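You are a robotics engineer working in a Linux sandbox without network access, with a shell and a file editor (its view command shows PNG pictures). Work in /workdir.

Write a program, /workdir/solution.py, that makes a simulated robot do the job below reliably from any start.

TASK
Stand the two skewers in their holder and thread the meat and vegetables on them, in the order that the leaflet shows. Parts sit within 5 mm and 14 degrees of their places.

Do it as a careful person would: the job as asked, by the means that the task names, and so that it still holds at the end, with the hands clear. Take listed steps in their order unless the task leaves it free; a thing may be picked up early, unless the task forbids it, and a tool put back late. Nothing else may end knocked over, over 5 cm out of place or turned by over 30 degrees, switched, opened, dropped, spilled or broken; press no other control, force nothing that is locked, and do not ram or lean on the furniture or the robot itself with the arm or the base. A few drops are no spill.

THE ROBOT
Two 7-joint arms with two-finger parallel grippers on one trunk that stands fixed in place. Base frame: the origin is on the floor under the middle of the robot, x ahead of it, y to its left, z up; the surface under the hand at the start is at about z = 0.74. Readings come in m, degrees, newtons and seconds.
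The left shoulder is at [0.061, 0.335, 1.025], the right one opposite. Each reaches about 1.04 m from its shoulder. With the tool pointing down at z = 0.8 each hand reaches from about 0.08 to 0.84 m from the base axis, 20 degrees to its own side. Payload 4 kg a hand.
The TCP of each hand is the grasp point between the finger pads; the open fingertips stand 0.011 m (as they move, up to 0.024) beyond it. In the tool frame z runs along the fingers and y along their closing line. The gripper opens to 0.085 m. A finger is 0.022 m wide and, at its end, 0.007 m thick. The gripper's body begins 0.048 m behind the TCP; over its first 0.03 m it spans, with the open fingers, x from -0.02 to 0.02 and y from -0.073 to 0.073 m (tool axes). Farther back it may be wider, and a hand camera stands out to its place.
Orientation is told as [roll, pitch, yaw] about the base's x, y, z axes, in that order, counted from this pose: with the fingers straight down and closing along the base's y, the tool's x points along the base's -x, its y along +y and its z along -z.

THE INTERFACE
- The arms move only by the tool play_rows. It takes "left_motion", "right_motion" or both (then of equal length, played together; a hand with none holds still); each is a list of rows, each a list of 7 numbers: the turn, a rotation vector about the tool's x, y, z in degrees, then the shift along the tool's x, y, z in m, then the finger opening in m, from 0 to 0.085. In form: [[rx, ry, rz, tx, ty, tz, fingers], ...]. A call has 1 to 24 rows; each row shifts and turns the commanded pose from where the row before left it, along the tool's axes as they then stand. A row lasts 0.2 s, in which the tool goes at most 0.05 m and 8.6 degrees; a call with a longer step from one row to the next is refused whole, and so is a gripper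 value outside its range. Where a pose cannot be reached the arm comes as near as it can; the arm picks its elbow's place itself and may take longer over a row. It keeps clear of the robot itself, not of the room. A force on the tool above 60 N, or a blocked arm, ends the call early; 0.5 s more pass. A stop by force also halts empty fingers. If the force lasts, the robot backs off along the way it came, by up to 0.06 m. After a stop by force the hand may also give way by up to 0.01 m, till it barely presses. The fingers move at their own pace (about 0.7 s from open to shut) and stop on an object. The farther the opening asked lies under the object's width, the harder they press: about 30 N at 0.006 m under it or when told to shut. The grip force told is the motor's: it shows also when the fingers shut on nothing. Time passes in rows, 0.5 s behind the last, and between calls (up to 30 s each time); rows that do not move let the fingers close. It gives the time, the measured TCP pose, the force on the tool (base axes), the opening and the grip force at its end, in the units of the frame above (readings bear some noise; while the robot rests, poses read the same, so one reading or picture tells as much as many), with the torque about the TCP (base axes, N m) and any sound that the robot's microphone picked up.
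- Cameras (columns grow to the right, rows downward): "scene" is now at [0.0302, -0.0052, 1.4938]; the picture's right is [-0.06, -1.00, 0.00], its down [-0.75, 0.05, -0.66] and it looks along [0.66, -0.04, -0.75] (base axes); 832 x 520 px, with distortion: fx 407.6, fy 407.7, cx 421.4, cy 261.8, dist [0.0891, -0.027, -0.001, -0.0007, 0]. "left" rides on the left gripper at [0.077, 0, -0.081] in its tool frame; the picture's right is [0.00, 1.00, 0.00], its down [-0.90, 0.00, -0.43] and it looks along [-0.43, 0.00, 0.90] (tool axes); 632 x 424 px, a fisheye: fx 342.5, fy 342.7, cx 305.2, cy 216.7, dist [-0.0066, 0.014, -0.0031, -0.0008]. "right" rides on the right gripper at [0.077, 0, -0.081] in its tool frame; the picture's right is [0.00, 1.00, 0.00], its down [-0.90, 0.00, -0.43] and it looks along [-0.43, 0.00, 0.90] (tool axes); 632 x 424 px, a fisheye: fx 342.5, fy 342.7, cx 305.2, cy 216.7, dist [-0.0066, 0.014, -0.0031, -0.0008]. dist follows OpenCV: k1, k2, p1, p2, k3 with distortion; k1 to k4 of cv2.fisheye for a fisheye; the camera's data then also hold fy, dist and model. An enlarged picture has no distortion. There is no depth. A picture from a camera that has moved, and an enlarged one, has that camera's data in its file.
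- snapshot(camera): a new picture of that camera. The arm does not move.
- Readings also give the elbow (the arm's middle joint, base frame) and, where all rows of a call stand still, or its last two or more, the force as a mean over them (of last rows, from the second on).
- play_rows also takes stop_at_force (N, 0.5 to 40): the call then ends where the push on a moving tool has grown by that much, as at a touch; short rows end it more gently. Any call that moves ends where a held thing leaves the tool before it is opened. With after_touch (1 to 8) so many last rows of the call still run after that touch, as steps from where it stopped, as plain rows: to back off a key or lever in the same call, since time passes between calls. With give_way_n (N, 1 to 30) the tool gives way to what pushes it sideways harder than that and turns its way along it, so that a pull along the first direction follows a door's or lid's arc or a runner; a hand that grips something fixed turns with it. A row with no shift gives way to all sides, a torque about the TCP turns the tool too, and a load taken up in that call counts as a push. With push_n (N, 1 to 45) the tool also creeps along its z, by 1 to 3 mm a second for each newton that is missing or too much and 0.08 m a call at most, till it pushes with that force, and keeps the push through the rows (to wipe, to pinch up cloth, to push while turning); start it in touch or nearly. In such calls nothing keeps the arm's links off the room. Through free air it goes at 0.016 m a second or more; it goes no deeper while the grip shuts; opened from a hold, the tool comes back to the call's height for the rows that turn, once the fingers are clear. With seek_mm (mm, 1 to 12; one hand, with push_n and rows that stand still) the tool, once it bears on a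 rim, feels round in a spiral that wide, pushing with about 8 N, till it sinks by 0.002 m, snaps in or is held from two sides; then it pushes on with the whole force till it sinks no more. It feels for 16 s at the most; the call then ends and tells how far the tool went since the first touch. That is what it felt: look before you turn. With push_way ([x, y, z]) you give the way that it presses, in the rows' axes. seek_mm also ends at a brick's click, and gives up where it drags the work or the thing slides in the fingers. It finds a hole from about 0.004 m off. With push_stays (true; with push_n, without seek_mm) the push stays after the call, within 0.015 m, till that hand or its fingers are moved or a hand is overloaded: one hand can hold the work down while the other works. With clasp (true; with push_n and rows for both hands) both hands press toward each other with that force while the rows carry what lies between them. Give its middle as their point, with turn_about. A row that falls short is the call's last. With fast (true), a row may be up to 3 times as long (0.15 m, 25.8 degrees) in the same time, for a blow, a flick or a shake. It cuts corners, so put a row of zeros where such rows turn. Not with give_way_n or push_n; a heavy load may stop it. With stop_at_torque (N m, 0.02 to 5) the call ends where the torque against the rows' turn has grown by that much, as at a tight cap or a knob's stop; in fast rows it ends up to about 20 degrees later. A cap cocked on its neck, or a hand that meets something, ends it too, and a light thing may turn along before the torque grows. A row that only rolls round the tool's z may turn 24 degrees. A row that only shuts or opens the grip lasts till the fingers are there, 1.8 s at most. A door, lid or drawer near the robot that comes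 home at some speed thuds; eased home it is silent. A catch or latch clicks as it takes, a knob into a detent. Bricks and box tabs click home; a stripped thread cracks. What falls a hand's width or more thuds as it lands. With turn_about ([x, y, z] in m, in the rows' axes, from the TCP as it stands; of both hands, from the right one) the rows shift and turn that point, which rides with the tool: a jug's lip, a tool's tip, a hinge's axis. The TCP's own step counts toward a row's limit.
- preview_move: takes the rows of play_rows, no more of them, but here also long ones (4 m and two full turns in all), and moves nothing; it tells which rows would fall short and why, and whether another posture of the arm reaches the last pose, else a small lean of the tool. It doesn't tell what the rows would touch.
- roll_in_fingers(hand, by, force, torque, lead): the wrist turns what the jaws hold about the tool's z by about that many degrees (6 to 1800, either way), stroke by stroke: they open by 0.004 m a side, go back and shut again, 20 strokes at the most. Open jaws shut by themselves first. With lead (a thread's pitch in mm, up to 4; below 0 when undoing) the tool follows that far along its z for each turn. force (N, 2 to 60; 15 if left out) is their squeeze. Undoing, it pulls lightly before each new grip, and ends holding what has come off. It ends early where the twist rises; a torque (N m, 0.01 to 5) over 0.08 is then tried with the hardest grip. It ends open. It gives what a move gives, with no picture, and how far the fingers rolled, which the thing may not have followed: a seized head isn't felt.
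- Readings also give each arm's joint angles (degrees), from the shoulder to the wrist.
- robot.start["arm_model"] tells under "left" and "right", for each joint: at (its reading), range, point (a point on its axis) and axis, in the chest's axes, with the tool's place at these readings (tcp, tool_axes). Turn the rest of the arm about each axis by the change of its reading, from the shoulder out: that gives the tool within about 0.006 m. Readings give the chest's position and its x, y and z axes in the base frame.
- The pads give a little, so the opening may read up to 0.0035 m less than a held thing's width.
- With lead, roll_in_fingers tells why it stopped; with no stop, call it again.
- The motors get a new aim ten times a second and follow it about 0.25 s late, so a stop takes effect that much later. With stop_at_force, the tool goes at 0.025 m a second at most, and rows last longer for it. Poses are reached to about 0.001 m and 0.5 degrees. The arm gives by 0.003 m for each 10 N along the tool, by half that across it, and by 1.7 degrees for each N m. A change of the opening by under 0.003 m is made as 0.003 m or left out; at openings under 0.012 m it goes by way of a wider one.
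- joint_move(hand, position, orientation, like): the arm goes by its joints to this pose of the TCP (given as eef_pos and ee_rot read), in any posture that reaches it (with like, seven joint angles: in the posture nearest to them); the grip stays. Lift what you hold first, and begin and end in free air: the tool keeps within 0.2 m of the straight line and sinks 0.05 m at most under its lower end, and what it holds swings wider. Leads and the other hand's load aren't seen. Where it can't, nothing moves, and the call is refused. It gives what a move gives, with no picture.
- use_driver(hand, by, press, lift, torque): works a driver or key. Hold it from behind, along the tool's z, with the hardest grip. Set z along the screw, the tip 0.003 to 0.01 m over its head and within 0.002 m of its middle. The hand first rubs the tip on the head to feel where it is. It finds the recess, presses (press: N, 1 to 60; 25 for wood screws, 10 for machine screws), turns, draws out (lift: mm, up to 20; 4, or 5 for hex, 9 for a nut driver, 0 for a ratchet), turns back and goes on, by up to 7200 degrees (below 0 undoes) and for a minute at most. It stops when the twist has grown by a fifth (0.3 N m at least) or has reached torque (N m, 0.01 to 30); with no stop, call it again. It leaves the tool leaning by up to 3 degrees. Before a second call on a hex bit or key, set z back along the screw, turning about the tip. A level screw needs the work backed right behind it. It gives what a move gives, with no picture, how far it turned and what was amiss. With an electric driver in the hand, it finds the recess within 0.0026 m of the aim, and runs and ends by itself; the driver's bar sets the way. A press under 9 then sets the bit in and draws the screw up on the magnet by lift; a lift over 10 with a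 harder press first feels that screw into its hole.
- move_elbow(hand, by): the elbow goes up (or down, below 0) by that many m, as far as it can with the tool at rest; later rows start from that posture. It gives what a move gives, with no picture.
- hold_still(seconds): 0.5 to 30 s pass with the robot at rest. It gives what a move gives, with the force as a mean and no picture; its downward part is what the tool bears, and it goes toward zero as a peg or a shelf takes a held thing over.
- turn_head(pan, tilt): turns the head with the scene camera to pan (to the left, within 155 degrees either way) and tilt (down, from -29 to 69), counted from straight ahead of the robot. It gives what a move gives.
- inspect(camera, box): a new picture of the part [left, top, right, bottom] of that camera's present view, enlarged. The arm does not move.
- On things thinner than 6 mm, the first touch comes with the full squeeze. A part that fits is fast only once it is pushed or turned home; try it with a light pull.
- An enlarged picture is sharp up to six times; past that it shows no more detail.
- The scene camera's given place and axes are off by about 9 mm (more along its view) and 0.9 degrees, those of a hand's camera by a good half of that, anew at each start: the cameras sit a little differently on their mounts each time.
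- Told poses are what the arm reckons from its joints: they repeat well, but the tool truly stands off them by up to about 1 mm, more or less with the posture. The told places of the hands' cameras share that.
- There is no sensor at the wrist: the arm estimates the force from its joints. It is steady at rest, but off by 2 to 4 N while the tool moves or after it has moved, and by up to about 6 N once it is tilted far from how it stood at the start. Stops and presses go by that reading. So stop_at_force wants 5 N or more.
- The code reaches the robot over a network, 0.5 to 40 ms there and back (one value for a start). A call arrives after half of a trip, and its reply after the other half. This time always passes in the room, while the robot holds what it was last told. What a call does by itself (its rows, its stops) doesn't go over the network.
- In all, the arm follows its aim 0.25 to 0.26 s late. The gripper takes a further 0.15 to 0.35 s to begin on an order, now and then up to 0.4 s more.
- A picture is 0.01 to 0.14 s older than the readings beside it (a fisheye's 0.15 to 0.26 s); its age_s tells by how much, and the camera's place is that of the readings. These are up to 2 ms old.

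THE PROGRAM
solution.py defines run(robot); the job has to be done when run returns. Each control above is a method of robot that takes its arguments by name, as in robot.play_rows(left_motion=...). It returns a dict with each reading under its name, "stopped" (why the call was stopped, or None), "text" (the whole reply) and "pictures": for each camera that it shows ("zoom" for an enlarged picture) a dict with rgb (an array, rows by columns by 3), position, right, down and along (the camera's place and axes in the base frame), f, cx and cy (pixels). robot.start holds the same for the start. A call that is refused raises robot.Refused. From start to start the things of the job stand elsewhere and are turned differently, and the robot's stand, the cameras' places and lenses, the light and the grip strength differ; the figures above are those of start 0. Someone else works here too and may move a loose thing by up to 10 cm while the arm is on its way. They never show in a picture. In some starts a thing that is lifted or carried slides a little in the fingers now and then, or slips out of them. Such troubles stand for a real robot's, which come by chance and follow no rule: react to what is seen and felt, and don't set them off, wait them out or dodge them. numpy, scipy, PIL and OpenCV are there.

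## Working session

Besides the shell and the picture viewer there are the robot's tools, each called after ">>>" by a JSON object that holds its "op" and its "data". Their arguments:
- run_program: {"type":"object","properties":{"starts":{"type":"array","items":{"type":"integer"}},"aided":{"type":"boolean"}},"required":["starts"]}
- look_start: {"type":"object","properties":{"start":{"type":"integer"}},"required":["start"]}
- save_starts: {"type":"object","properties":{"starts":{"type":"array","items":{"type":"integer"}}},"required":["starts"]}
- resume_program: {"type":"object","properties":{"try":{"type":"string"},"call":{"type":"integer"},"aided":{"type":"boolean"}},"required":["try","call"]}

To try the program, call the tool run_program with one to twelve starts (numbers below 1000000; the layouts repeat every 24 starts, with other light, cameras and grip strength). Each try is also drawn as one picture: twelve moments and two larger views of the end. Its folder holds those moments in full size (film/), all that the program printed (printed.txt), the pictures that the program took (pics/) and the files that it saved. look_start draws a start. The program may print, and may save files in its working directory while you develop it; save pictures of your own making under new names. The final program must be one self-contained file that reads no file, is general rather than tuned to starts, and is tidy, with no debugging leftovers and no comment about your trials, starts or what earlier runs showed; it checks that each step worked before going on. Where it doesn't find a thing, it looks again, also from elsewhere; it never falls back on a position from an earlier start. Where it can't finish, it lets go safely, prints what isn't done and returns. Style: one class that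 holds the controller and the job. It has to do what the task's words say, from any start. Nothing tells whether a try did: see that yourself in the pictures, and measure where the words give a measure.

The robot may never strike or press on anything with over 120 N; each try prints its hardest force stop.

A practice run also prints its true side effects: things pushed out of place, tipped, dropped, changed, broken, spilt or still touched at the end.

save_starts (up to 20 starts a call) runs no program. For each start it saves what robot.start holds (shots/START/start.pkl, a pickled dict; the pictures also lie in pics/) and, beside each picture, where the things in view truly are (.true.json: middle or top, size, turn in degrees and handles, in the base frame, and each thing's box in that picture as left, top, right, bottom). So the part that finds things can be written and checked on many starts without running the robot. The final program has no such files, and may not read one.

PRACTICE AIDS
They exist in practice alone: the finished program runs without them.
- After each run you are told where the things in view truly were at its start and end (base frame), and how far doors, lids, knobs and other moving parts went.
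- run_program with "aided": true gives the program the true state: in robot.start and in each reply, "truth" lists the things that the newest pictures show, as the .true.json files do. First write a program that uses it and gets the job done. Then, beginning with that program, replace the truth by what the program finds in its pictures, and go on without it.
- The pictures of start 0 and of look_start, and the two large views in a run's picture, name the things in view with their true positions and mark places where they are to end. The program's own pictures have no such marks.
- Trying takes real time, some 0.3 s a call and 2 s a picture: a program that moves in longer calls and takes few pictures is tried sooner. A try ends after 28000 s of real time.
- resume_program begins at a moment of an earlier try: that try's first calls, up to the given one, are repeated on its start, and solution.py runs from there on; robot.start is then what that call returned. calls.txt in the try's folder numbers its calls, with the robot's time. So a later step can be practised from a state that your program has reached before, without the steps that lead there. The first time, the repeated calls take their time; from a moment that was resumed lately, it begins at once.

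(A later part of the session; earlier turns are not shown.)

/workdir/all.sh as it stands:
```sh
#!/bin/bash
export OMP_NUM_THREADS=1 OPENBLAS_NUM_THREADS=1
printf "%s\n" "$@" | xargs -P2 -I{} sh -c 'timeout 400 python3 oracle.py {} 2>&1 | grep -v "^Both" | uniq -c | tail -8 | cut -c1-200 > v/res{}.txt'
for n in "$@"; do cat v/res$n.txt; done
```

```bash
cd /workdir && sed -n 900,1330p src/core.py
```

```text
        chart, by_label = self.plan_view(views, z), self.holder_area((-.06, -.12), (.02, 0))
        wood = (coloured(chart, 'handle') | coloured(chart, 'chicken') & ~by_label) & table
        for piece in self.pieces:
            wood[footprint(piece.centre, .027)] = 0
        light = np.max([sample(view, view.rgb, lifted(MAP, z)).max(2) for view in views], 0)
        for outline in blobs(opened(closed(wood, 1), 2)):
            blob = filled(wood.shape, outline) > 0
            blob = opened((blob & (light > .6 * np.percentile(light[blob], 85))).astype(np.uint8), 2) > 0
            if not .0004 < blob.sum() * CELL ** 2 < .0018:
                continue
            middle = lifted(MAP[blob].mean(0), z)
            spread, directions = np.linalg.eigh(np.cov(MAP[blob].T))
            if spread[1] < 2.2 * spread[0] or any(np.linalg.norm(middle - s.middle) < .015 for s in self.skewers):
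                continue
            view = max(views, key=lambda v: -np.abs(project(v, middle) / v.rgb.shape[1::-1] - .5).max())
            ways = [spin(UP, turn + flip) @ lifted(directions[:, 1], 0)
                    for turn, flip in product(range(-8, 9, 2), (0, 180))]
            strength = [stripe(view, middle + .045 * way, middle + .17 * way, (.004, .0055), .006)[0] for way in ways]
            if max(strength) > .08:
                self.skewers.append(SimpleNamespace(middle=middle, way=ways[np.argmax(strength)],
                                                    strength=max(strength), eye=view.place))
        self.skewers = sorted(self.skewers, key=lambda skewer: -skewer.strength)[:2 - len(self.standing)]

    def survey(self, wanted):
        """Maps the table. If the wanted kind of thing isn't seen, the hands look from elsewhere."""
        def look(views):
            self.find_pieces(views, table)
            if len(self.standing) < 2:
                self.find_skewers(views, table)
            if wanted == 'skewer':
                return len(self.skewers) + len(self.standing) == 2
            return any(piece.kind == wanted for piece in self.pieces)

        scene = self.table_views()
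        table = self.chart(scene)
        if look(scene):
            return
        for (x, y, tilt), hand in product(((-.02, .17, 50), (-.14, .12, 25), (-.08, .36, 30)), SIDE):
            goal = np.array([self.holder[0] + x, self.holder[1] + y * SIDE[hand], 1, 180 - 25 * SIDE[hand], 0, tilt])
            if self.route(hand, goal, self.body(hand)):
                self.go(hand, goal, OPEN)
                view = self.snapshot(hand)
                self.park(hand)
                if look([view]):
                    return
        if wanted != 'skewer' or not self.skewers:
            raise RuntimeError('no loose %s is to be seen' % wanted)

    def stack_top(self, hand):
        return PLATE + GUARD + sum(2 * FOOD[kind][0][2] for kind in self.threaded[hand])

    def heights(self, without=None, piece_radius=.022):
        """The map with the loose things and the standing skewers on it, widened by a cell."""
        heights = self.ground.copy()

        def draw(points, radius, top):
            np.maximum(heights, top, out=heights, where=footprint(points, radius))

        for piece in self.pieces:
            if piece is not without:
                draw(piece.centre, piece_radius, piece.centre[2] + .02)
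        for skewer in self.skewers:
            if skewer is not without:
                start = skewer.middle - skewer.way * HANDLE / 2
                for length, radius, above in ((GUARD, .012, .013), (LENGTH, .006, .005)):
                    end = start + skewer.way * length
                    draw([start, end], radius, max(start[2], end[2]) + above)
        for hand in self.occupied:
            draw(self.sockets[hand], .026, self.stack_top(hand) + .03 * (hand in self.unchecked) + .01)
            draw(self.sockets[hand], .017, TIP + .003)
        return cv2.dilate(heights, disc(1))

    # ---- A close look --------------------------------------------------------------------------

    def viewpoints(self, hand, point, offsets):
        """Takes the hand's camera to those offsets from a point that it can reach, one by one."""
        yaw = self.easy_yaw(hand, point)
        for offset in offsets:
            ahead, aside, up = offset @ spin(UP, yaw - 180)
            aimed = (np.degrees(np.arctan2(aside, up)), np.degrees(np.arctan2(-ahead, np.hypot(aside, up))) + 9)
            level = (0, np.degrees(np.arctan2(-ahead, up)) + 22)
            for distance, lean in product((1, 1.35, 1.7), (aimed, level)):
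                goal = np.r_[0, 0, 0, yaw, lean]
                goal[:3] = point + offset * distance - axes(goal) @ self.mounts[hand][0]
                line = np.linspace(point, point + offset * distance, 60)
                hidden = any(((np.linalg.norm(line[:, :2] - self.sockets[socket], axis=1) < .03)
                              & (line[:, 2] < self.stack_top(socket) + .02))[6:].any() for socket in self.standing)
                if not hidden and self.comfortable(hand, goal) and self.route(hand, goal, self.body(hand, OPEN)):
                    self.go(hand, goal, OPEN)
                    yield
                    break

    def silhouette(self, view, colours, points, radius, darkest=0):
        """The outline of the largest patch of some colours within a radius of some points."""
        scale = view.focal[0] / ((np.mean(points, 0) - view.place) @ view.axes[:, 2])
        around = np.asarray(points)[:, None] + radius * np.array(
            [view.axes @ spin(UP, turn)[:, 0] for turn in range(0, 360, 15)])
        within = filled(view.rgb.shape[:2], project(view, around.reshape(-1, 3)))
        mask = coloured(self.classes(view), *colours) & within
        if mask.any():
            light = view.rgb.max(2)
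            mask &= light > darkest * np.percentile(light[mask > 0], 85)
        found = blobs(closed(opened(mask, .0006 * scale), .001 * scale))
        if not found or cv2.contourArea(found[0]) < .00022 * scale ** 2:
            raise RuntimeError('the %s is not where it was' % colours[0])
        return SimpleNamespace(view=view, outline=found[0], within=within, scale=scale)

    def sight(self, view, kind, centre, radius, dim=.66):
        """A piece's silhouette, with the outline of its slot if that is to be seen. The slot is at
        most so dim, measured against what lies round it."""
        seen = self.silhouette(view, (kind, SHADED.get(kind, kind)), [centre], radius)
        mm = seen.scale / 1000
        light = cv2.GaussianBlur(view.rgb.max(2), (0, 0), .8)
        shade = light / (cv2.medianBlur(light, 2 * min(int(5 * mm), 120) + 1) + 1.)
        through = coloured(self.classes(view), 'table', 'plain', 'blue') & (shade < .95)
        dark = ((shade < dim) | through) & cv2.erode(filled(light.shape, seen.outline), disc(.7 * mm))
        seen.slot, best = None, .6
        for outline in blobs(opened(dark, .25 * mm)):
            area = cv2.contourArea(outline) / mm ** 2
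            if 4 < area < 42 and max(cv2.minAreaRect(outline)[1]) < 10 * mm:
                hull = filled(light.shape, outline) > 0
                score = min(area, 15) * (area * mm ** 2 / hull.sum()) ** 3 * (dim - np.percentile(shade[hull], 25))
                score /= 1 + (np.linalg.norm(outline.mean(0) - project(view, centre)) / (20 * mm)) ** 4
                if score > best:
                    seen.slot, best = outline, score
        return seen

    @staticmethod
    def fit_piece(kind, sights, centre, guesses, stiffness=0):
        """Fits a piece's middle and axes to its outlines, which may all fall a little short;
        stiffness holds them near the guess."""
        sides = [(s.view.place, tangents(s.view, s.outline, 32, s.within)) for s in sights]
        slots = [(s.view.place, tangents(s.view, s.slot, 16)) for s in sights if s.slot is not None]
        normals = np.vstack([plane for _, plane in sides])

        def misses(change, guess):
            middle, turned, short = centre + change[:3] / 1000, guess @ spin(change[3:6], 3), change[6]
            errors = [(gaps(sides, middle) + extent(kind, normals @ turned) - short / 1000) / .0006,
                      change[:6] * stiffness, [short]]
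            for place, planes in slots:
                mouth = middle + turned[:, 2] * FOOD[kind][0][2] * np.sign((place - middle) @ turned[:, 2])
                errors.append((planes @ (mouth - place) + np.abs(planes @ turned[:, :2]) @ SLOT) / .0002)
            return np.concatenate(errors)

        fits = [(least_squares(misses, np.zeros(7), args=(guess,), loss='cauchy', max_nfev=60), guess)
                for guess in guesses]
        fit, guess = min(fits, key=lambda pair: pair[0].cost)
        turned = guess @ spin(fit.x[3:6], 3)
        return centre + fit.x[:3] / 1000, turned * (1, -1, -1) if turned[2, 2] < 0 else turned

    def examine(self, piece):
        """Looks at a piece from two sides or more, till its slot shows, and fits its pose. In a shaded
        side the slot is faint."""
        hands = sorted(SIDE, key=lambda hand: -SIDE[hand] * (piece.centre[1] - self.holder[1]))
        views = []
        for hand in hands:
            turned = spin(UP, self.easy_yaw(hand, piece.centre) - 180 + self.random.normal(0, 20) * bool(self.failures))
            offsets = [turned @ (x, y, .17) for x, y in ((-.03, .08), (-.03, -.08), (-.13, 0), (.09, 0), (-.1, .12),
                                                         (-.1, -.12), (.05, .11), (.05, -.11))]
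            for _ in self.viewpoints(hand, piece.centre, offsets):
                views.append(self.zoom(hand, piece.centre, .04))
                for dim in (.66, .8):
                    sights = [self.sight(view, piece.kind, piece.centre, .031, dim) for view in views]
                    if len(views) > (1 if any(seen.slot is not None for seen in sights) else 5):
                        return self.locate(piece, sights)
            self.park(hand)
        if len(views) < 2:
            raise RuntimeError('there is no way to look at the %s' % piece.kind)
        return self.locate(piece, sights)

    def locate(self, piece, sights):
        """Fits a piece's pose to its silhouettes, starting from where its slot shows, or else with the
        piece on its side."""
        depth = FOOD[piece.kind][0][2]
        centre, turns = sighted(sights), [spin(UP, turn) for turn in (0, 45, 90, 135)]
        holes = [turn[:, 0] for turn in turns]
        best = max((s for s in sights if s.slot is not None), key=lambda s: cv2.contourArea(s.slot), default=None)
        if best:
            line = ray(best.view, best.slot.mean(0))
            aside = best.view.place + line * ((centre - best.view.place) @ line) - centre
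            holes = [unit(aside - line * np.sqrt(max(depth ** 2 - aside @ aside, (depth / 5) ** 2)))]
        guesses = [Rotation.align_vectors([hole], [UP])[0].as_matrix() @ turn for hole, turn in product(holes, turns)]
        centre, turned = self.fit_piece(piece.kind, sights, centre, guesses)
        sights = [self.sight(s.view, piece.kind, centre, .023) for s in sights]
        centre, turned = self.fit_piece(piece.kind, sights, centre, [turned])
        if np.linalg.norm(centre - piece.centre) > .025:
            raise RuntimeError('the %s has moved' % piece.kind)
        self.set_pose(piece, centre, turned)

    def set_pose(self, piece, centre, turned):
        """Notes a piece's pose; one that lies flat is put exactly on its support."""
        depth = FOOD[piece.kind][0][2]
        levels = np.unique(self.ground[footprint(centre, .012)])
        level = levels[np.abs(levels + depth - centre[2]).argmin()]
        piece.flat = angle(turned[:, 2], UP) < 7 and abs(level + depth - centre[2]) < .0045
        if piece.flat:
            centre = lifted((centre + turned[:, 2] * depth)[:2], level + depth)
            turned = spin(UP, bearing(turned[:, 0]))
        piece.centre, piece.axes = centre, turned

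    # ---- Taking and putting down ---------------------------------------------------------------

    @staticmethod
    def approach(pose):
        """The steepest way up that is square to the fingers' closing line."""
        closing = axes(pose)[:, 1]
        return unit(UP - closing * closing[2])

    def hover(self, pose):
        return shifted(pose, self.approach(pose) * HOVER)

    def grasp(self, hand, piece, angles, heights, aside=0.):
        """The pose that has a piece between the pads and clears the map, or None if the arm can't
        have it. The hold is how far within the pads' edges the piece's middle then lies."""
        pose = np.r_[piece.centre, near_turn(angles[0], self.easy_yaw(hand, piece.centre)), angles[1:]]
        tool = axes(pose)
        width = 2 * extent(piece.kind, tool[:, 1] @ piece.axes)
        pose[:3] += tool[:, 0] * aside - tool[:, 2] * (fingertip(width) - .011)
        if not self.comfortable(hand, pose):
            return None
        body, way = gripper(width + .009, width), self.approach(pose)
        for _ in range(4):
            short = .002 - clearance(heights, pose, body)
            if short < .0002:
                x, _, z = (piece.centre - pose[:3]) @ tool
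                return SimpleNamespace(hand=hand, pose=pose, width=width, opening=width + .009,
                                       hold=min(fingertip(width) - z, PAD - abs(x)))
            pose[:3] += way * min(short, .02) / way[2]
        return None

    def dip(self, hand, pose, body, after=None, taken=None):
        """A route over a pose, down to it and up again, or None."""
        route = self.route(hand, self.hover(pose), body, [pose, self.hover(pose)], after, 4 + 2 * min(self.failures, 6))
        if route:
            route.taken = taken
        return route

    def threading_grasp(self, hand, piece, heights):
        """A grasp across a flat piece's slot that leaves the slot free, or None."""
        grasps = [self.grasp(hand, piece, (bearing(piece.axes[:, 0]) + flip, 0, THREAD_TILT), heights)
                  for flip in (0, 180)]
        grasps = [grasp for grasp in grasps if grasp and grasp.hold > .0028
                  and -140 < (grasp.pose[3] - 180) * SIDE[hand] < 50]
        return min(grasps, key=lambda grasp: abs(grasp.pose[3] - 180 + 70 * SIDE[hand]), default=None)

    def can_thread(self, piece, grasp, after=None):
        """Whether the arm can take a piece by a grasp and lead it down its skewer."""
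        hand, body = grasp.hand, gripper(grasp.opening)
        route = self.dip(hand, grasp.pose, body, after, piece)
        top, seat = (self.threading_pose(hand, lifted(self.sockets[hand], z)) for z in (TIP + .05, PLATE + GUARD + .02))
        return route and self.route(hand, top, np.vstack([body, self.carried(piece, grasp.pose)]), [seat], route)

    def moving_grasps(self, hand, piece, heights):
        """Grasps by which to move a piece, the surest first, and last those after which it cannot be put
        down flat. A square piece that is taken askew turns flat against the pads."""
        square = piece.kind != 'tomato'
        grasps = []
        for askew in (0, 15, -15, 30, -30, 45):
            turned = piece.axes @ spin(UP, askew)
            for line, sign, tilt, aside in product(turned.T[:2 if askew else 3], (1, -1),
                                                   (-25, -12, 0, 15, 30, 45, 60, 68), (0, .005, -.005)):
                roll = np.degrees(np.arcsin(np.clip(sign * line[2], -1, 1)))
                angles = np.array([bearing(sign * line) - 90, roll, tilt])
                grasp = self.grasp(hand, piece, angles, heights, aside) if abs(roll) < 38 else None
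                if grasp and grasp.hold > -.001:
                    x, y, z = piece.axes[:, 2] @ axes(grasp.pose)
                    upright = (np.degrees(np.arctan2(x, -z)) + 68) % 180 - 68
                    lean = abs(upright - np.clip(upright, -20, 65))
                    righting = lean < 13 and abs(y) < .5
                    grasp.put_tilt = np.clip(upright if righting else tilt, -20, 65)
                    grasp.turned = turned if square and askew != 45 else piece.axes
                    grasp.cost = (abs(tilt - 15) / 40 + abs(roll) / 20 + (lean / 8 if righting else 6)
                                  + abs(aside) / .005 + abs(askew) / 10 * square
                                  + max(0, .006 - grasp.hold) / .0012 + self.random.random() * self.failures)
                    grasps.append(grasp)
        return sorted(grasps, key=lambda grasp: grasp.cost)

    def in_the_way(self):
        """The cells that are to be kept free of pieces: round the holder and the skewers' blades."""
        area = self.holder_area((-.08, -.15), (.3, .15))
        for skewer in self.skewers:
            area |= footprint(skewer.middle + skewer.way * (GRIP_AT - HANDLE / 2), .058)
        return area

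    def front(self, hand):
        """The place from which a hand best takes pieces for threading."""
        return self.on_holder((-.07, .22 * SIDE[hand]))

    def stagings(self, hand, piece, ready):
        """Free, level places and turns for a piece, from a hand's front outward. If they are to be
        ready, only those at which that hand has a grasp for threading."""
        heights = self.heights(piece)
        level = cv2.dilate(heights, disc(17)) == cv2.erode(heights, disc(17))
        level &= (heights <= BOARD) & (cv2.dilate(self.in_the_way().astype(np.uint8), disc(6)) == 0)
        spots = self.on_holder(lattice((-.17, -.4), (.07, .4), .02))
        spots = sorted(spots[lookup(level, spots)], key=lambda spot: np.linalg.norm(spot - self.front(hand)))
        for spot, turn in product(spots, (70, 45, 95, 20) if ready else (70, 10, 130)):
            centre = lifted(spot, lookup(heights, spot) + FOOD[piece.kind][0][2])
            turned = spin(UP, 180 - turn * SIDE[hand])
            about = [SimpleNamespace(kind=piece.kind, axes=turned, centre=centre + (x, y, 0))
                     for x, y in product((.01, -.01), repeat=2)]
            grasps = [self.threading_grasp(hand, nearby, heights) for nearby in about] if ready else [None]
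            if all(grasps) or not ready:
                yield SimpleNamespace(centre=centre, axes=turned, grasp=grasps[0])

    def put_poses(self, grasp, piece, staged, heights):
        """The poses at which a grasped piece stands just over a staging place."""
        tool = axes(grasp.pose)
        level = axes(np.r_[0, 0, 0, 0, 0, grasp.put_tilt])
        turned = level @ tool.T @ grasp.turned
        for flip in (0, 180):
            yaw = bearing(staged.axes[:, 0]) - bearing(turned[:, 0]) + flip
            pose = np.r_[staged.centre, near_turn(yaw, self.easy_yaw(grasp.hand, staged.centre)), 0, grasp.put_tilt]
            pose[:3] -= axes(pose) @ ((piece.centre - grasp.pose[:3]) @ tool)
            pose[2] += extent(piece.kind, turned[2]) - FOOD[piece.kind][0][2] + .0012
            if self.comfortable(grasp.hand, pose):
                short = .0015 - clearance(heights, pose, gripper(grasp.opening, grasp.width))
                if short < .005:
                    yield shifted(pose, UP * max(short, 0))

    def carried(self, piece, pose):
        """Points round a piece held at a pose, in the tool's frame."""
        return (piece.centre - pose[:3]) @ axes(pose) + lattice((-.016,) * 3, (.016,) * 3, .016)

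    def plan_move(self, piece, taker, ready):
        """A grasp and a pose at which to put a piece down near a hand's front, or None. If it is to be
        ready, that hand can thread it from there."""
        stagings = list(self.stagings(taker, piece, ready))
        stagings = stagings[self.random.integers(min(len(stagings) // 3, 5 * self.failures) + 1):]
        parked = SimpleNamespace(end=self.parking(taker), joints=self.parked[taker], taken=piece)
        verdicts = {}
        for radius in (.022, .012):
            heights = self.heights(piece, radius)
            grasps = [grasp for hand in SIDE for grasp in self.moving_grasps(hand, piece, heights)[:25]]
            for grasp in sorted(grasps, key=lambda grasp: grasp.cost + (grasp.hand != taker)):
                body = gripper(grasp.opening)
                route = self.dip(grasp.hand, grasp.pose, body, taken=piece)
                body = np.vstack([body, self.carried(piece, grasp.pose)])
                poses = ((index, pose) for index, staged in enumerate(stagings) if verdicts.get(index, True)
                         for pose in self.put_poses(grasp, piece, staged, heights))
                for index, pose in islice(poses, 0, (10 if ready else 60) * bool(route), 1 if ready else 4):
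                    if self.dip(grasp.hand, pose, body, route):
                        verdicts[index] = not ready or self.can_thread(piece, stagings[index].grasp, parked)
                        if verdicts[index]:
                            return grasp, pose
        return None

    def pinch(self, hand, piece):
        """Shuts the fingers on a piece gently, yet firmly enough that the jaws don't hunt."""
        closing = axes(self.pose(hand))[:, 1] @ piece.axes
        width = 2 * FOOD[piece.kind][0][np.abs(closing).argmax()]
        for more in (0, .003, .006):
            for _ in range(2):
                self.fingers(hand, width - SQUEEZE[piece.kind] - more)
                if self.now[hand + '_grip_force'] < PINCH:
                    break
            else:
                return
        raise RuntimeError('the %s hand found nothing to hold' % hand)

    def take(self, piece, grasp):
        """Goes over a piece, makes sure that it is still there, goes down and pinches it."""
        hand = grasp.hand
        self.park(OTHER[hand])
        self.go(hand, self.hover(grasp.pose), grasp.opening, [grasp.pose])
        seen = self.sight(self.zoom(hand, piece.centre, .035), piece.kind, piece.centre, .028)
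        centre, turned = self.fit_piece(piece.kind, [seen], piece.centre, [piece.axes], 1.2)
        line = unit(centre - seen.view.place)
        shift = centre - piece.centre
        shift -= line * shift[2] / line[2]
        if np.linalg.norm(shift) > .005 or (piece.flat and abs(turned[:, 0] @ piece.axes[:, 0]) < .97):
            raise RuntimeError('the %s has moved' % piece.kind)
        piece.centre, grasp.pose = piece.centre + shift, shifted(grasp.pose, shift)
        if self.move(hand, [grasp.pose], touch=9) and self.pose(hand)[2] > grasp.pose[2] + .003:
            raise RuntimeError('the fingers met something on their way to the %s' % piece.kind)
        self.pinch(hand, piece)
        self.held[hand] = SimpleNamespace(home=self.pose(hand), opening=grasp.opening,
                                          points=self.carried(piece, grasp.pose))
        self.pieces = [other for other in self.pieces if other is not piece]

    def put(self, hand, pose):
        """Sets down what a hand holds and rises from it."""
        self.go(hand, self.hover(pose), then=[pose])
        for _ in range(2):
            if not self.move(hand, [pose], touch=5.5) or self.pose(hand)[2] < pose[2] + .008:
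                break
        self.fingers(hand, self.held.pop(hand).opening + .003)
        self.move(hand, [self.hover(self.pose(hand))])

    def relocate(self, piece, taker):
        """Lays a piece so that it can be threaded. Failing that, it gets the piece into the open, or
        else makes room round it or at the taker's front."""
        def distance(other, place):
            return np.linalg.norm(other.centre[:2] - place[:2])

        plan = ready = self.plan_move(piece, taker, True)
        if not ready:
            plan, front = self.plan_move(piece, taker, False), self.front(taker)
            others = [other for other in self.pieces if other is not piece]
            if not plan:
                others = [other for other in others if distance(other, piece.centre) < .09]
            elif (piece.flat and not lookup(self.in_the_way(), piece.centre)
                  and distance(piece, front) < np.linalg.norm(plan[1][:2] - front) + .1):
                others = sorted(others, key=lambda other: distance(other, front))[:3]
            else:
                others = []
            if others:
                piece = others[self.random.integers(len(others))]
                self.examine(piece)
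                plan = self.plan_move(piece, OTHER[taker], False)
        if not plan:
            raise RuntimeError('there is no way to move the %s' % piece.kind)
        grasp, pose = plan
        self.take(piece, grasp)
        self.move(grasp.hand, [self.hover(grasp.pose)], step=.025)
        self.put(grasp.hand, pose)
        self.laid[piece.kind] = pose[:2]
        self.failures += not ready

    # ---- Standing the skewers ------------------------------------------------------------------

    @staticmethod
    def fit_handle(sights, middle, way, freedom):
        """Fits a handle's middle and direction to its sides and its butt, changing both only along
        the rows of freedom."""
        def changed(change):
            shift, turn = change.reshape(2, -1) @ freedom
            return middle + shift / 1000, unit(way + turn / 25)

        def misses(change, sides, butts):
            centre, direction = changed(change)
```

```bash
cd /workdir && sed -n 1330,1775p src/core.py
```

```text
            centre, direction = changed(change)
            errors = [change * .02, [change.reshape(2, -1)[1] @ freedom @ way]]
            for (place, rays), (_, normals) in zip(sides, butts):
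                across, along = np.cross(rays, direction), np.abs(normals @ direction).clip(0, 1)
                radii = np.abs(across @ (centre - place)) / np.linalg.norm(across, axis=1)
                reach = HANDLE / 2 * along + HANDLE_RADIUS * np.sqrt(1 - along ** 2)
                errors += [(radii - HANDLE_RADIUS) / .0007, (normals @ (centre - place) + reach) / .0007]
            return np.concatenate(errors)

        change = np.zeros(2 * len(freedom))
        for loss in ('soft_l1', 'cauchy'):
            centre, direction = changed(change)
            sides, butts = [], []
            for seen in sights:
                line = np.diff(project(seen.view, [centre, centre + direction * .01]), axis=0)[0]
                along = seen.outline @ line
                along = (along - along.min()) / np.ptp(along)
                pixels = seen.outline[(along > .2) & (along < .75)]
                sides.append((seen.view.place, np.array([ray(seen.view, p) for p in pixels[::len(pixels) // 40 + 1]])))
                normals = tangents(seen.view, seen.outline, 48, seen.within)
                butts.append((seen.view.place, normals[normals @ direction < -.4]))
            change = least_squares(misses, change, args=(sides, butts), loss=loss).x
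        return changed(change)

    @staticmethod
    def skewer_hands(skewer):
        """The hands, first the one that reaches a skewer best, leaning toward its tip."""
        return sorted(SIDE, key=lambda hand: np.linalg.norm(skewer.middle + skewer.way * .2 - SHOULDER[hand]))

    def examine_skewer(self, skewer):
        """Looks at a lying skewer from two sides and fits its pose. Its handle may lie on a socket."""
        across = np.cross(UP, skewer.way)
        raised = at_height(skewer.eye, skewer.middle - skewer.eye, RIM + .012)
        on_rim = any(np.linalg.norm(raised[:2] - socket) < .05 for socket in self.sockets.values())
        ends = [middle + skewer.way * along for middle in [skewer.middle] + [raised] * on_rim
                for along in (-HANDLE / 2, HANDLE / 2)]
        offsets = [across * a + skewer.way * b for a, b in ((.07, 0), (-.07, 0), (0, .03), (.04, -.05), (-.04, .05))]
        offsets += [np.array([x, y, 0]) for x, y in ((-.11, .08), (-.11, -.08), (-.16, 0))]
        sights = []
        for hand in self.skewer_hands(skewer):
            for _ in self.viewpoints(hand, skewer.middle + skewer.way * .03, np.array(offsets) + UP * .18):
                view = self.zoom(hand, ends + [skewer.middle + skewer.way * .09], .03)
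                if all(angle(view.place - skewer.middle, seen.view.place - skewer.middle) > 14 for seen in sights):
                    sights.append(self.silhouette(view, ('handle',), ends, .026, .55))
                if len(sights) == 2:
                    return self.locate_skewer(skewer, sights)
            self.park(hand)
        raise RuntimeError('there is no way to look at the skewer')

    def locate_skewer(self, skewer, sights):
        """Fits the handle, then turns the skewer into the planes in which the views see its blade."""
        middle, way = self.fit_handle(sights, sighted(sights), skewer.way, np.eye(3))
        point, planes = middle + way * .07, []
        for view in (seen.view for seen in sights):
            ways = [spin(unit(middle - view.place), turn) @ way for turn in range(-20, 21)]
            strength, found = max((stripe(view, middle + way * .042, middle + way * .098, BLADE_WIDTHS, .002)
                                   for way in ways), key=lambda pair: pair[0])
            if strength > .2:
                planes.append((unit(np.cross(found - view.place, middle - view.place)), found))
        if not planes:
            raise RuntimeError('the blade is not where it was')
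        normals = np.array([normal for normal, _ in planes])
        misses = [normal @ (found - point) for normal, found in planes]
        point = point + np.linalg.solve(normals.T @ normals + .005 * np.eye(3), normals.T @ misses)
        skewer.middle, skewer.way = middle, unit(point - middle)

    def hanging(self, socket, yaw, point, way, height):
        """The pose at which a held skewer (point and way in the tool's frame) stands over a socket."""
        pose = np.r_[0, 0, 0, yaw, 0, np.degrees(np.arctan2(way[0], -way[2]))]
        pose[:3] = lifted(self.sockets[socket], height + GRIP_AT) - axes(pose) @ point
        return pose

    def inserting(self, hand, socket, point, way, by_edges=True):
        """The poses over a socket and in it at which the blade's wide side lies along the holder."""
        yaw = 180 + self.holder[2] - (0 if by_edges else 90 * SIDE[hand])
        return [self.hanging(socket, yaw, point, way, height) for height in (RIM + .02, PLATE)]

    def skewer_pose(self, hand, skewer, along, flip, tilt, depth):
        """The pose that has a lying skewer between the pads, at a distance from its butt and a depth
        behind the fingertips. The tilt counts from square to the skewer; unless the hand is flipped
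        by 180 degrees, its camera is on the tip's side."""
        spot = skewer.middle + skewer.way * (along - HANDLE / 2)
        rise = np.degrees(np.arcsin(skewer.way[2])) * (-1 if flip else 1)
        pose = np.r_[spot, near_turn(bearing(skewer.way) + 180 + flip, self.easy_yaw(hand, spot)), 0, tilt + rise]
        return shifted(pose, -axes(pose)[:, 2] * (fingertip(girth(along)) - depth))

    def skewer_grasp(self, hand, skewer, hold, heights):
        """A grasp of a lying skewer with the route down to it, or None. Its point and way tell how the
        blade then lies in the tool's frame."""
        pose, width = self.skewer_pose(hand, skewer, *hold), girth(hold[0])
        fingers = gripper(width + .018, width)
        if not self.comfortable(hand, pose) or clearance(heights, pose, fingers) < .0015:
            return None
        way = skewer.way @ axes(pose)
        point = (skewer.middle - pose[:3]) @ axes(pose) + way * (GRIP_AT - HANDLE / 2)
        line = point + np.outer(np.arange(-GRIP_AT, LENGTH - GRIP_AT, .012), way)
        points = (line[:, None] + .008 * np.vstack([np.eye(3), -np.eye(3)])).reshape(-1, 3)
        route = self.dip(hand, pose, gripper(width + .018), taken=skewer)
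        return route and SimpleNamespace(hand=hand, pose=pose, width=width, opening=width + .018, point=point, way=way,
                                         points=points, body=np.vstack([fingers, points]), route=route)

    def plan_standing(self, skewer, holds):
        """A grasp, with a socket and a pose at which the scene camera sees the hanging skewer, or None."""
        heights = self.heights(skewer)
        jobs = [(hand, socket) for hand in self.skewer_hands(skewer) for socket in (OTHER[hand], hand)
                if socket not in self.standing]
        for (hand, socket), (tilt, depth) in product(jobs, holds):
            free = lookup(heights, self.sockets[socket]) < RIM + .001
            grasp = free and self.skewer_grasp(hand, skewer, (GRIP_AT, 0, tilt, depth), heights)
            for aside in (-60, 60) if grasp else ():
                yaw = 180 + bearing(self.sockets[socket]) + aside
                grasp.socket, grasp.shown = socket, self.hanging(socket, yaw, grasp.point, grasp.way, RIM + .025)
                grasp.then = self.inserting(hand, socket, grasp.point, grasp.way)
                if self.route(hand, grasp.shown, grasp.body, grasp.then, grasp.route):
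                    return grasp
        return None

    def plan_laying(self, skewer):
        """A grasp, with a pose at which it lays a skewer where one was taken from before, or None."""
        heights = self.heights(skewer)
        berths = [berth for berth in self.berths if np.linalg.norm(berth.middle - skewer.middle) > .01]
        holds = product((.007, .004), (0, 15, -15, 30, -30, 45, -45, 60), (.03, .014, GRIP_AT, .12, .16), (0, 180))
        for (depth, tilt, along, flip), hand in product(holds, self.skewer_hands(skewer)):
            hold = along, flip, tilt, depth
            grasp = self.skewer_grasp(hand, skewer, hold, heights)
            for berth in berths if grasp else ():
                pose = self.skewer_pose(hand, berth, *hold)
                short = max(.002, .002 - clearance(heights, pose, gripper(grasp.opening, grasp.width)))
                grasp.laid = shifted(pose, UP * short)
                if (short < .016 and self.comfortable(hand, grasp.laid)
                        and self.dip(hand, grasp.laid, grasp.body, grasp.route)):
                    return grasp
        return None

    def take_skewer(self, skewer, grasp):
        """Goes over a skewer, makes sure that it is still there, goes down, grips it and lifts it."""
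        hand = grasp.hand
        self.park(OTHER[hand])
        self.go(hand, self.hover(grasp.pose), grasp.opening, [grasp.pose])
        if grasp.width == BLADE_WIDE and grasp.way[0] > 0:
            ahead = grasp.pose[:3] + axes(grasp.pose) @ (grasp.point + grasp.way * .03)
            strength, found = stripe(self.zoom(hand, ahead, .03), ahead - skewer.way * .014, ahead + skewer.way * .014,
                                     BLADE_WIDTHS, .005)
            if not self.failures and (strength < .4 or np.linalg.norm(found - ahead) > .004):
                raise RuntimeError('the skewer has moved')
        if self.move(hand, [grasp.pose], touch=9) and self.pose(hand)[2] > grasp.pose[2] + .002:
            raise RuntimeError('the fingers met something on their way to the skewer')
        self.fingers(hand, 0)
        if not -.0047 < self.now[hand + '_grip_width'] - grasp.width < .002:
            raise RuntimeError('the fingers did not shut on the skewer')
        self.held[hand] = SimpleNamespace(home=self.pose(hand), opening=grasp.opening, points=grasp.points)
        self.skewers = [other for other in self.skewers if other is not skewer]
        self.move(hand, [self.hover(grasp.pose)], step=.025)

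    def stand(self, skewer):
        """Stands a skewer in a socket; one that lies awkwardly is only laid back."""
        self.examine_skewer(skewer)
        standing = self.plan_standing(skewer, ((-20, .008), (-20, .005), (-10, .005)))
        laying = None if standing else self.plan_laying(skewer)
        grasp = standing or laying or self.plan_standing(skewer, ((-10, .004), (-3, .003)))
        if not grasp:
            raise RuntimeError('there is no way to take the skewer')
        self.take_skewer(skewer, grasp)
        if laying:
            self.put(grasp.hand, grasp.laid)
            self.failures += 1
        else:
            self.berths.append(skewer)
            self.set_in_socket(grasp)

    def set_in_socket(self, grasp):
        """Swings a held skewer upright and lowers its handle into a socket."""
        hand, socket = grasp.hand, grasp.socket
        self.go(hand, grasp.shown, then=grasp.then)
        point, way = self.skewer_in_hand(hand, grasp.point, grasp.way)
        by_edges = self.now[hand + '_grip_width'] > (BLADE_WIDE + BLADE_THIN) / 2
        over, seated = self.inserting(hand, socket, point, way, by_edges)
        self.go(hand, over, then=[seated])
        self.occupied.add(socket)
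        if not self.insert(hand, seated):
            self.occupied.remove(socket)
            raise RuntimeError('the handle does not go into the socket')
        del self.held[hand]
        self.back_off(hand, .03)

    def stands(self, socket):
        """Whether the scene camera sees a handle in a socket."""
        for hand in SIDE:
            self.park(hand)
        handle = lifted(self.sockets[socket], RIM + .008)
        view = self.zoom('scene', handle, .05)
        front = handle + unit((view.place - handle) * (1, 1, 0)) * HANDLE_RADIUS
        patch = front + lattice((0, -.003, -.003), (0, .003, .003), .001)
        return self.share(view, patch, 'handle', 'chicken', 'rest') > .6

    def square(self, hand):
        """Pinches a standing blade flat, so that it lies along the holder; tells whether there is one.
        A blade that is caught by its edges is turned for the next try."""
        pose = self.threading_pose(hand, lifted(self.sockets[hand], TIP - .07))
        turned = pose + (0, 0, 0, 75 * SIDE[hand], 0, 0)
        self.go(hand, shifted(pose, -unit(axes(pose)[:, 2] * (1, 1, 0)) * .07), .024, [pose, turned, pose])
        self.move(hand, [pose], touch=9)
        self.fingers(hand, 0)
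        width = self.now[hand + '_grip_width']
        if width > BLADE_THIN + .0009:
            self.move(hand, [turned])
            self.fingers(hand, .024)
            self.move(hand, [pose])
            raise RuntimeError('the %s blade stood askew' % hand)
        self.back_off(hand, .03)
        return width > BLADE_THIN - .0009

    def skewer_in_hand(self, hand, point, way):
        """Measures with the scene camera how a hanging skewer lies in the fingers."""
        pose = self.pose(hand)
        tool = axes(pose)
        middle = pose[:3] + tool @ (point - way * (GRIP_AT - HANDLE / 2))
        ends = [middle + tool @ way * along for along in (-HANDLE / 2, HANDLE / 2)]
        seen = self.silhouette(self.zoom('scene', ends, .035), ('handle', 'chicken', 'rest'), ends, .026)
        found, direction = self.fit_handle([seen], middle, tool @ way, tool.T[::2])
        if np.linalg.norm(found - middle) < .0022 and angle(direction, tool @ way) < 3:
            return point, way
        if np.linalg.norm(found - middle) > .018 or angle(direction, tool @ way) > 18:
            raise RuntimeError('the skewer has slid too far in the fingers')
        return (found + direction * (GRIP_AT - HANDLE / 2) - pose[:3]) @ tool, direction @ tool

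    def insert(self, hand, seated):
        """Lowers a handle to the socket's floor, trying round about if it meets the rim; tells
        whether it went in."""
        for x, y in ((0, 0), (.0025, 0), (-.0025, 0), (0, .0025), (0, -.0025)):
            over = shifted(seated, (x, y, RIM - PLATE + .008))
            self.move(hand, [over])
            self.settle(hand, over)
            touched = self.move(hand, [shifted(seated, (x, y, -.004))], touch=7)
            if self.pose(hand)[2] < seated[2] + .012 or not touched:
                return True
        return False

    def back_off(self, hand, opening):
        """Opens the fingers round a standing skewer and draws them away from it."""
        self.fingers(hand, opening)
        pose = self.pose(hand)
        self.move(hand, [shifted(pose, UP * .012 - unit(axes(pose)[:, 2] * (1, 1, 0)) * .07)], step=.025)

    # ---- Threading -----------------------------------------------------------------------------

    def threading_pose(self, hand, position):
        """The pose at which a hand reaches toward its skewer from its own side."""
        return np.r_[position, 180 + self.holder[2] - 90 * SIDE[hand], 0, THREAD_TILT]

    def find_blade(self, hand):
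        """Measures the top of a standing blade with the hand turned as it is for threading."""
        line = [lifted(self.sockets[hand], TIP - below) for below in (.04, .014)]
        origins, directions = [], []
        for aside in (0, -.05):
            x, y = self.on_holder((aside, (SOCKET_OFFSET + .062) * SIDE[hand]))
            self.go(hand, self.threading_pose(hand, (x, y, TIP - .035)), OPEN)
            view = self.zoom(hand, line, .016)
            sideways = abs(unit((line[0] - view.place)[:2]) @ spin(UP, self.holder[2])[:2, 0])
            width = BLADE_WIDE * sideways + BLADE_THIN * np.sqrt(1 - sideways ** 2)
            strength, point = stripe(view, *line, width + np.array([-.0004, 0, .0004]), .005)
            if strength < .15:
                raise RuntimeError('the %s blade is not to be seen' % hand)
            origins.append(view.place)
            directions.append(unit(point - view.place))
        self.blades[hand] = crossing(origins, directions)[:2]
        if np.linalg.norm(self.blades[hand] - self.sockets[hand]) > .006:
            del self.blades[hand]
            raise RuntimeError('the %s blade is not over its socket' % hand)

    def slot_in_hand(self, hand, kind, expected):
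        """The middle of a held piece's slot, in the tool's frame, if it is as high as expected."""
        pose = self.pose(hand)
        mouth = pose[:3] + axes(pose) @ expected
        centre = mouth - UP * FOOD[kind][0][2]
        seen = self.sight(self.zoom(hand, centre, .028), kind, centre, .028)
        if seen.slot is None:
            raise RuntimeError('the slot of the held %s is not to be seen' % kind)
        corners = [at_height(seen.view.place, ray(seen.view, pixel), mouth[2])
                   for pixel in cv2.convexHull(seen.slot)[:, 0]]
        middle = cv2.minAreaRect(np.float32(corners)[:, :2] * 1000)[0]
        return (lifted(np.array(middle) / 1000, mouth[2]) - pose[:3]) @ axes(pose)

    def thread(self, piece, grasp):
        """Takes a piece from the side, lowers it over the tip and leads it down to its seat."""
        hand, kind, thickness = grasp.hand, piece.kind, 2 * FOOD[piece.kind][0][2]
        self.take(piece, grasp)
        self.laid.pop(kind, None)
        pose = self.pose(hand)
        slot = self.slot_in_hand(hand, kind, (piece.centre + UP * thickness / 2 - pose[:3]) @ axes(pose))
        self.move(hand, [self.hover(pose)], step=.025)

        def with_bottom_at(z):
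            goal = self.threading_pose(hand, lifted(self.blades[hand], z + thickness))
            return shifted(goal, -axes(goal) @ slot)

        self.go(hand, with_bottom_at(TIP + .03), then=[with_bottom_at(self.stack_top(hand))])
        self.unchecked.add(hand)
        self.move(hand, [with_bottom_at(TIP + .004)])
        self.settle(hand, with_bottom_at(TIP + .004))
        seen = self.slot_in_hand(hand, kind, slot)
        if np.linalg.norm(seen - slot) > .0015:
            raise RuntimeError('the %s has slid in the fingers' % kind)
        for depth in (.005, .013):
            touched = self.move(hand, [with_bottom_at(TIP - depth)], touch=5.5, step=.003)
            slide = np.linalg.norm(self.slot_in_hand(hand, kind, seen) - seen)
            if slide > .0018 or (touched and self.pose(hand)[2] > with_bottom_at(TIP - depth)[2] + .002):
                self.move(hand, [with_bottom_at(TIP + .02)], step=.01)
                del self.blades[hand]
                raise RuntimeError('the tip missed the slot of the %s' % kind)
        seat = with_bottom_at(self.stack_top(hand) + .0015)
        try:
            for _ in range(3):
                if not self.move(hand, [seat], touch=7, step=.005) or self.pose(hand)[2] < seat[2] + .008:
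                    break
        except RuntimeError as trouble:
            print(trouble)
        self.held.pop(hand, None)
        self.back_off(hand, grasp.opening + .008)

    def seated(self, hand, kind):
        """Whether the hand's camera sees a piece of a kind on top of what is threaded."""
        top = lifted(self.sockets[hand], self.stack_top(hand) + 2 * FOOD[kind][0][2])
        if np.linalg.norm(self.pose(hand)[:3] - top) > .095 or self.failures:
            beside = self.on_holder((0, (SOCKET_OFFSET + .075) * SIDE[hand]))
            self.go(hand, self.threading_pose(hand, lifted(beside, top[2])), .06)
        patch = top + np.array([(x, y, 0) for x in (-.008, -.006, .006, .008) for y in (-.006, -.002, .002, .006)])
        return self.share(self.zoom(hand, top, .03), patch, kind) > .5

    # ---- The job -------------------------------------------------------------------------------

    def taker(self, piece):
        """The hand that is to thread a piece."""
        hands = [hand for hand in SIDE if piece.kind in RECIPE[hand]]
        return max(hands, key=lambda hand: SIDE[hand] * (piece.centre[1] - self.holder[1]))

    def advance_skewer(self):
        """Checks on a skewer that was stood or fell into a socket, or clears the way, or stands one."""
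        for socket in SIDE:
            expected = socket in self.occupied
            if socket not in self.standing and (expected or self.failures):
                self.occupied.add(socket)
                if self.stands(socket) and self.square(socket):
                    self.standing.add(socket)
                    return
                self.occupied.remove(socket)
                if expected:
                    raise RuntimeError('the skewer does not stand in its socket')
        self.survey('skewer')
        behind_skewers = self.holder_area((-.04, -.11), (.3, .11))
        area = self.in_the_way() if self.failures % 4 < 3 else behind_skewers
        blocking = [piece for piece in self.pieces if lookup(area, piece.centre)]
        if blocking and self.failures < 12:
            piece = sorted(blocking, key=lambda piece: piece.centre[0])[self.failures % len(blocking)]
            self.examine(piece)
            self.relocate(piece, self.taker(piece))
        else:
            skewers = sorted(self.skewers, key=lambda s: np.linalg.norm((s.middle + s.way * .08)[:2] - self.holder[:2]))
            self.stand(skewers[self.failures // 3 % len(skewers)])

    def advance_piece(self, hand, kind):
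        """Checks on a piece just threaded, or threads one, or lays one so that it can be threaded."""
        if hand in self.unchecked:
            seated = self.seated(hand, kind)
            self.unchecked.remove(hand)
            if not seated:
                raise RuntimeError('the %s is not on its seat' % kind)
            self.threaded[hand].append(kind)
            return
        self.survey(kind)
        if hand not in self.blades:
            self.find_blade(hand)
            self.park(hand)
        best = self.laid.get(kind, self.front(hand))
        pieces = sorted((p for p in self.pieces if p.kind == kind), key=lambda p: np.linalg.norm(p.centre[:2] - best))
        piece = pieces[self.failures // 3 % len(pieces)]
        self.examine(piece)
        grasp = self.threading_grasp(hand, piece, self.heights(piece)) if piece.flat else None
        if grasp and not self.can_thread(piece, grasp):
            self.park(hand)
            grasp = grasp if self.can_thread(piece, grasp) else None
        if grasp:
            self.thread(piece, grasp)
        else:
            self.failures += kind in self.laid and np.linalg.norm(piece.centre[:2] - self.laid[kind]) < .03
            self.relocate(piece, hand)

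    def recover(self):
        """Puts back what a hand holds, or lets go and rises."""
        for hand in SIDE:
            if hand in self.held:
                if self.pose(hand)[2] < TIP + .04:
                    self.move(hand, [shifted(self.pose(hand), UP * .025)])
                self.put(hand, shifted(self.held[hand].home, UP * .001))
                self.unchecked.discard(hand)
            pose = self.pose(hand)
            opening = max(self.opening[hand], min(OPEN, self.now[hand + '_grip_width'] + .008))
            if pose[2] < TIP + .04 and any(np.linalg.norm(pose[:2] - self.sockets[s]) < .025 for s in self.occupied):
                self.back_off(hand, max(opening, .05))
            elif pose[2] < RIM + .025 or self.holding(hand):
                self.fingers(hand, opening)
                self.move(hand, [self.hover(pose)])

    def persist(self, done, step, *arguments):
        """Repeats a step till something is done; tells whether it was."""
        self.failures, troubled = 0, False
        for _ in range(50):
            if done() or self.failures > 15:
                break
            try:
                if troubled:
                    self.recover()
                troubled = False
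                step(*arguments)
            except self.troubles as trouble:
                print(trouble)
                self.failures += 1
                troubled = True
        return done()

    def cook(self):
        """Does the job's steps in order; gives what isn't done, or None."""
        if not self.persist(lambda: bool(self.sockets), self.prepare):
            return 'the holder was not found, so nothing is done'
        for count in (1, 2):
            if not self.persist(lambda: len(self.standing) >= count, self.advance_skewer):
                return 'only %d of the skewers stand, and no food is threaded' % len(self.standing)
        for layer, hand in product(range(5), SIDE):
            kind = RECIPE[hand][layer]
            if not self.persist(lambda: len(self.threaded[hand]) > layer, self.advance_piece, hand, kind):
                return 'not threaded: %s' % {h: RECIPE[h][len(self.threaded[h]):] for h in SIDE}
        return None

    def run(self):
        undone = self.cook()
        try:
            self.recover()
            for hand in SIDE:
                self.park(hand)
        except self.troubles as trouble:
            print(trouble)
        print('Not done: ' + undone if undone else 'Both skewers stand and are threaded.')


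def run(robot):
    Cook(robot).run()
```

```bash
cd /workdir && timeout 560 ./all.sh 4 17
```

```text
      1 4 y0 -0.1 t 721 real 18 moves 7 jm 6 hits [] wall 0.592 strays 2
      1 17 y0 -0.2 t 787 real 24 moves 8 jm 4 hits [] wall 0.588 strays 4
```

```bash
cd /workdir && cp src/core.py solution.py && cp src/core.py src/core_038.py && python3 -c "import ast;ast.parse(open('solution.py').read())" && wc -l solution.py
```

```text
1775 solution.py
```

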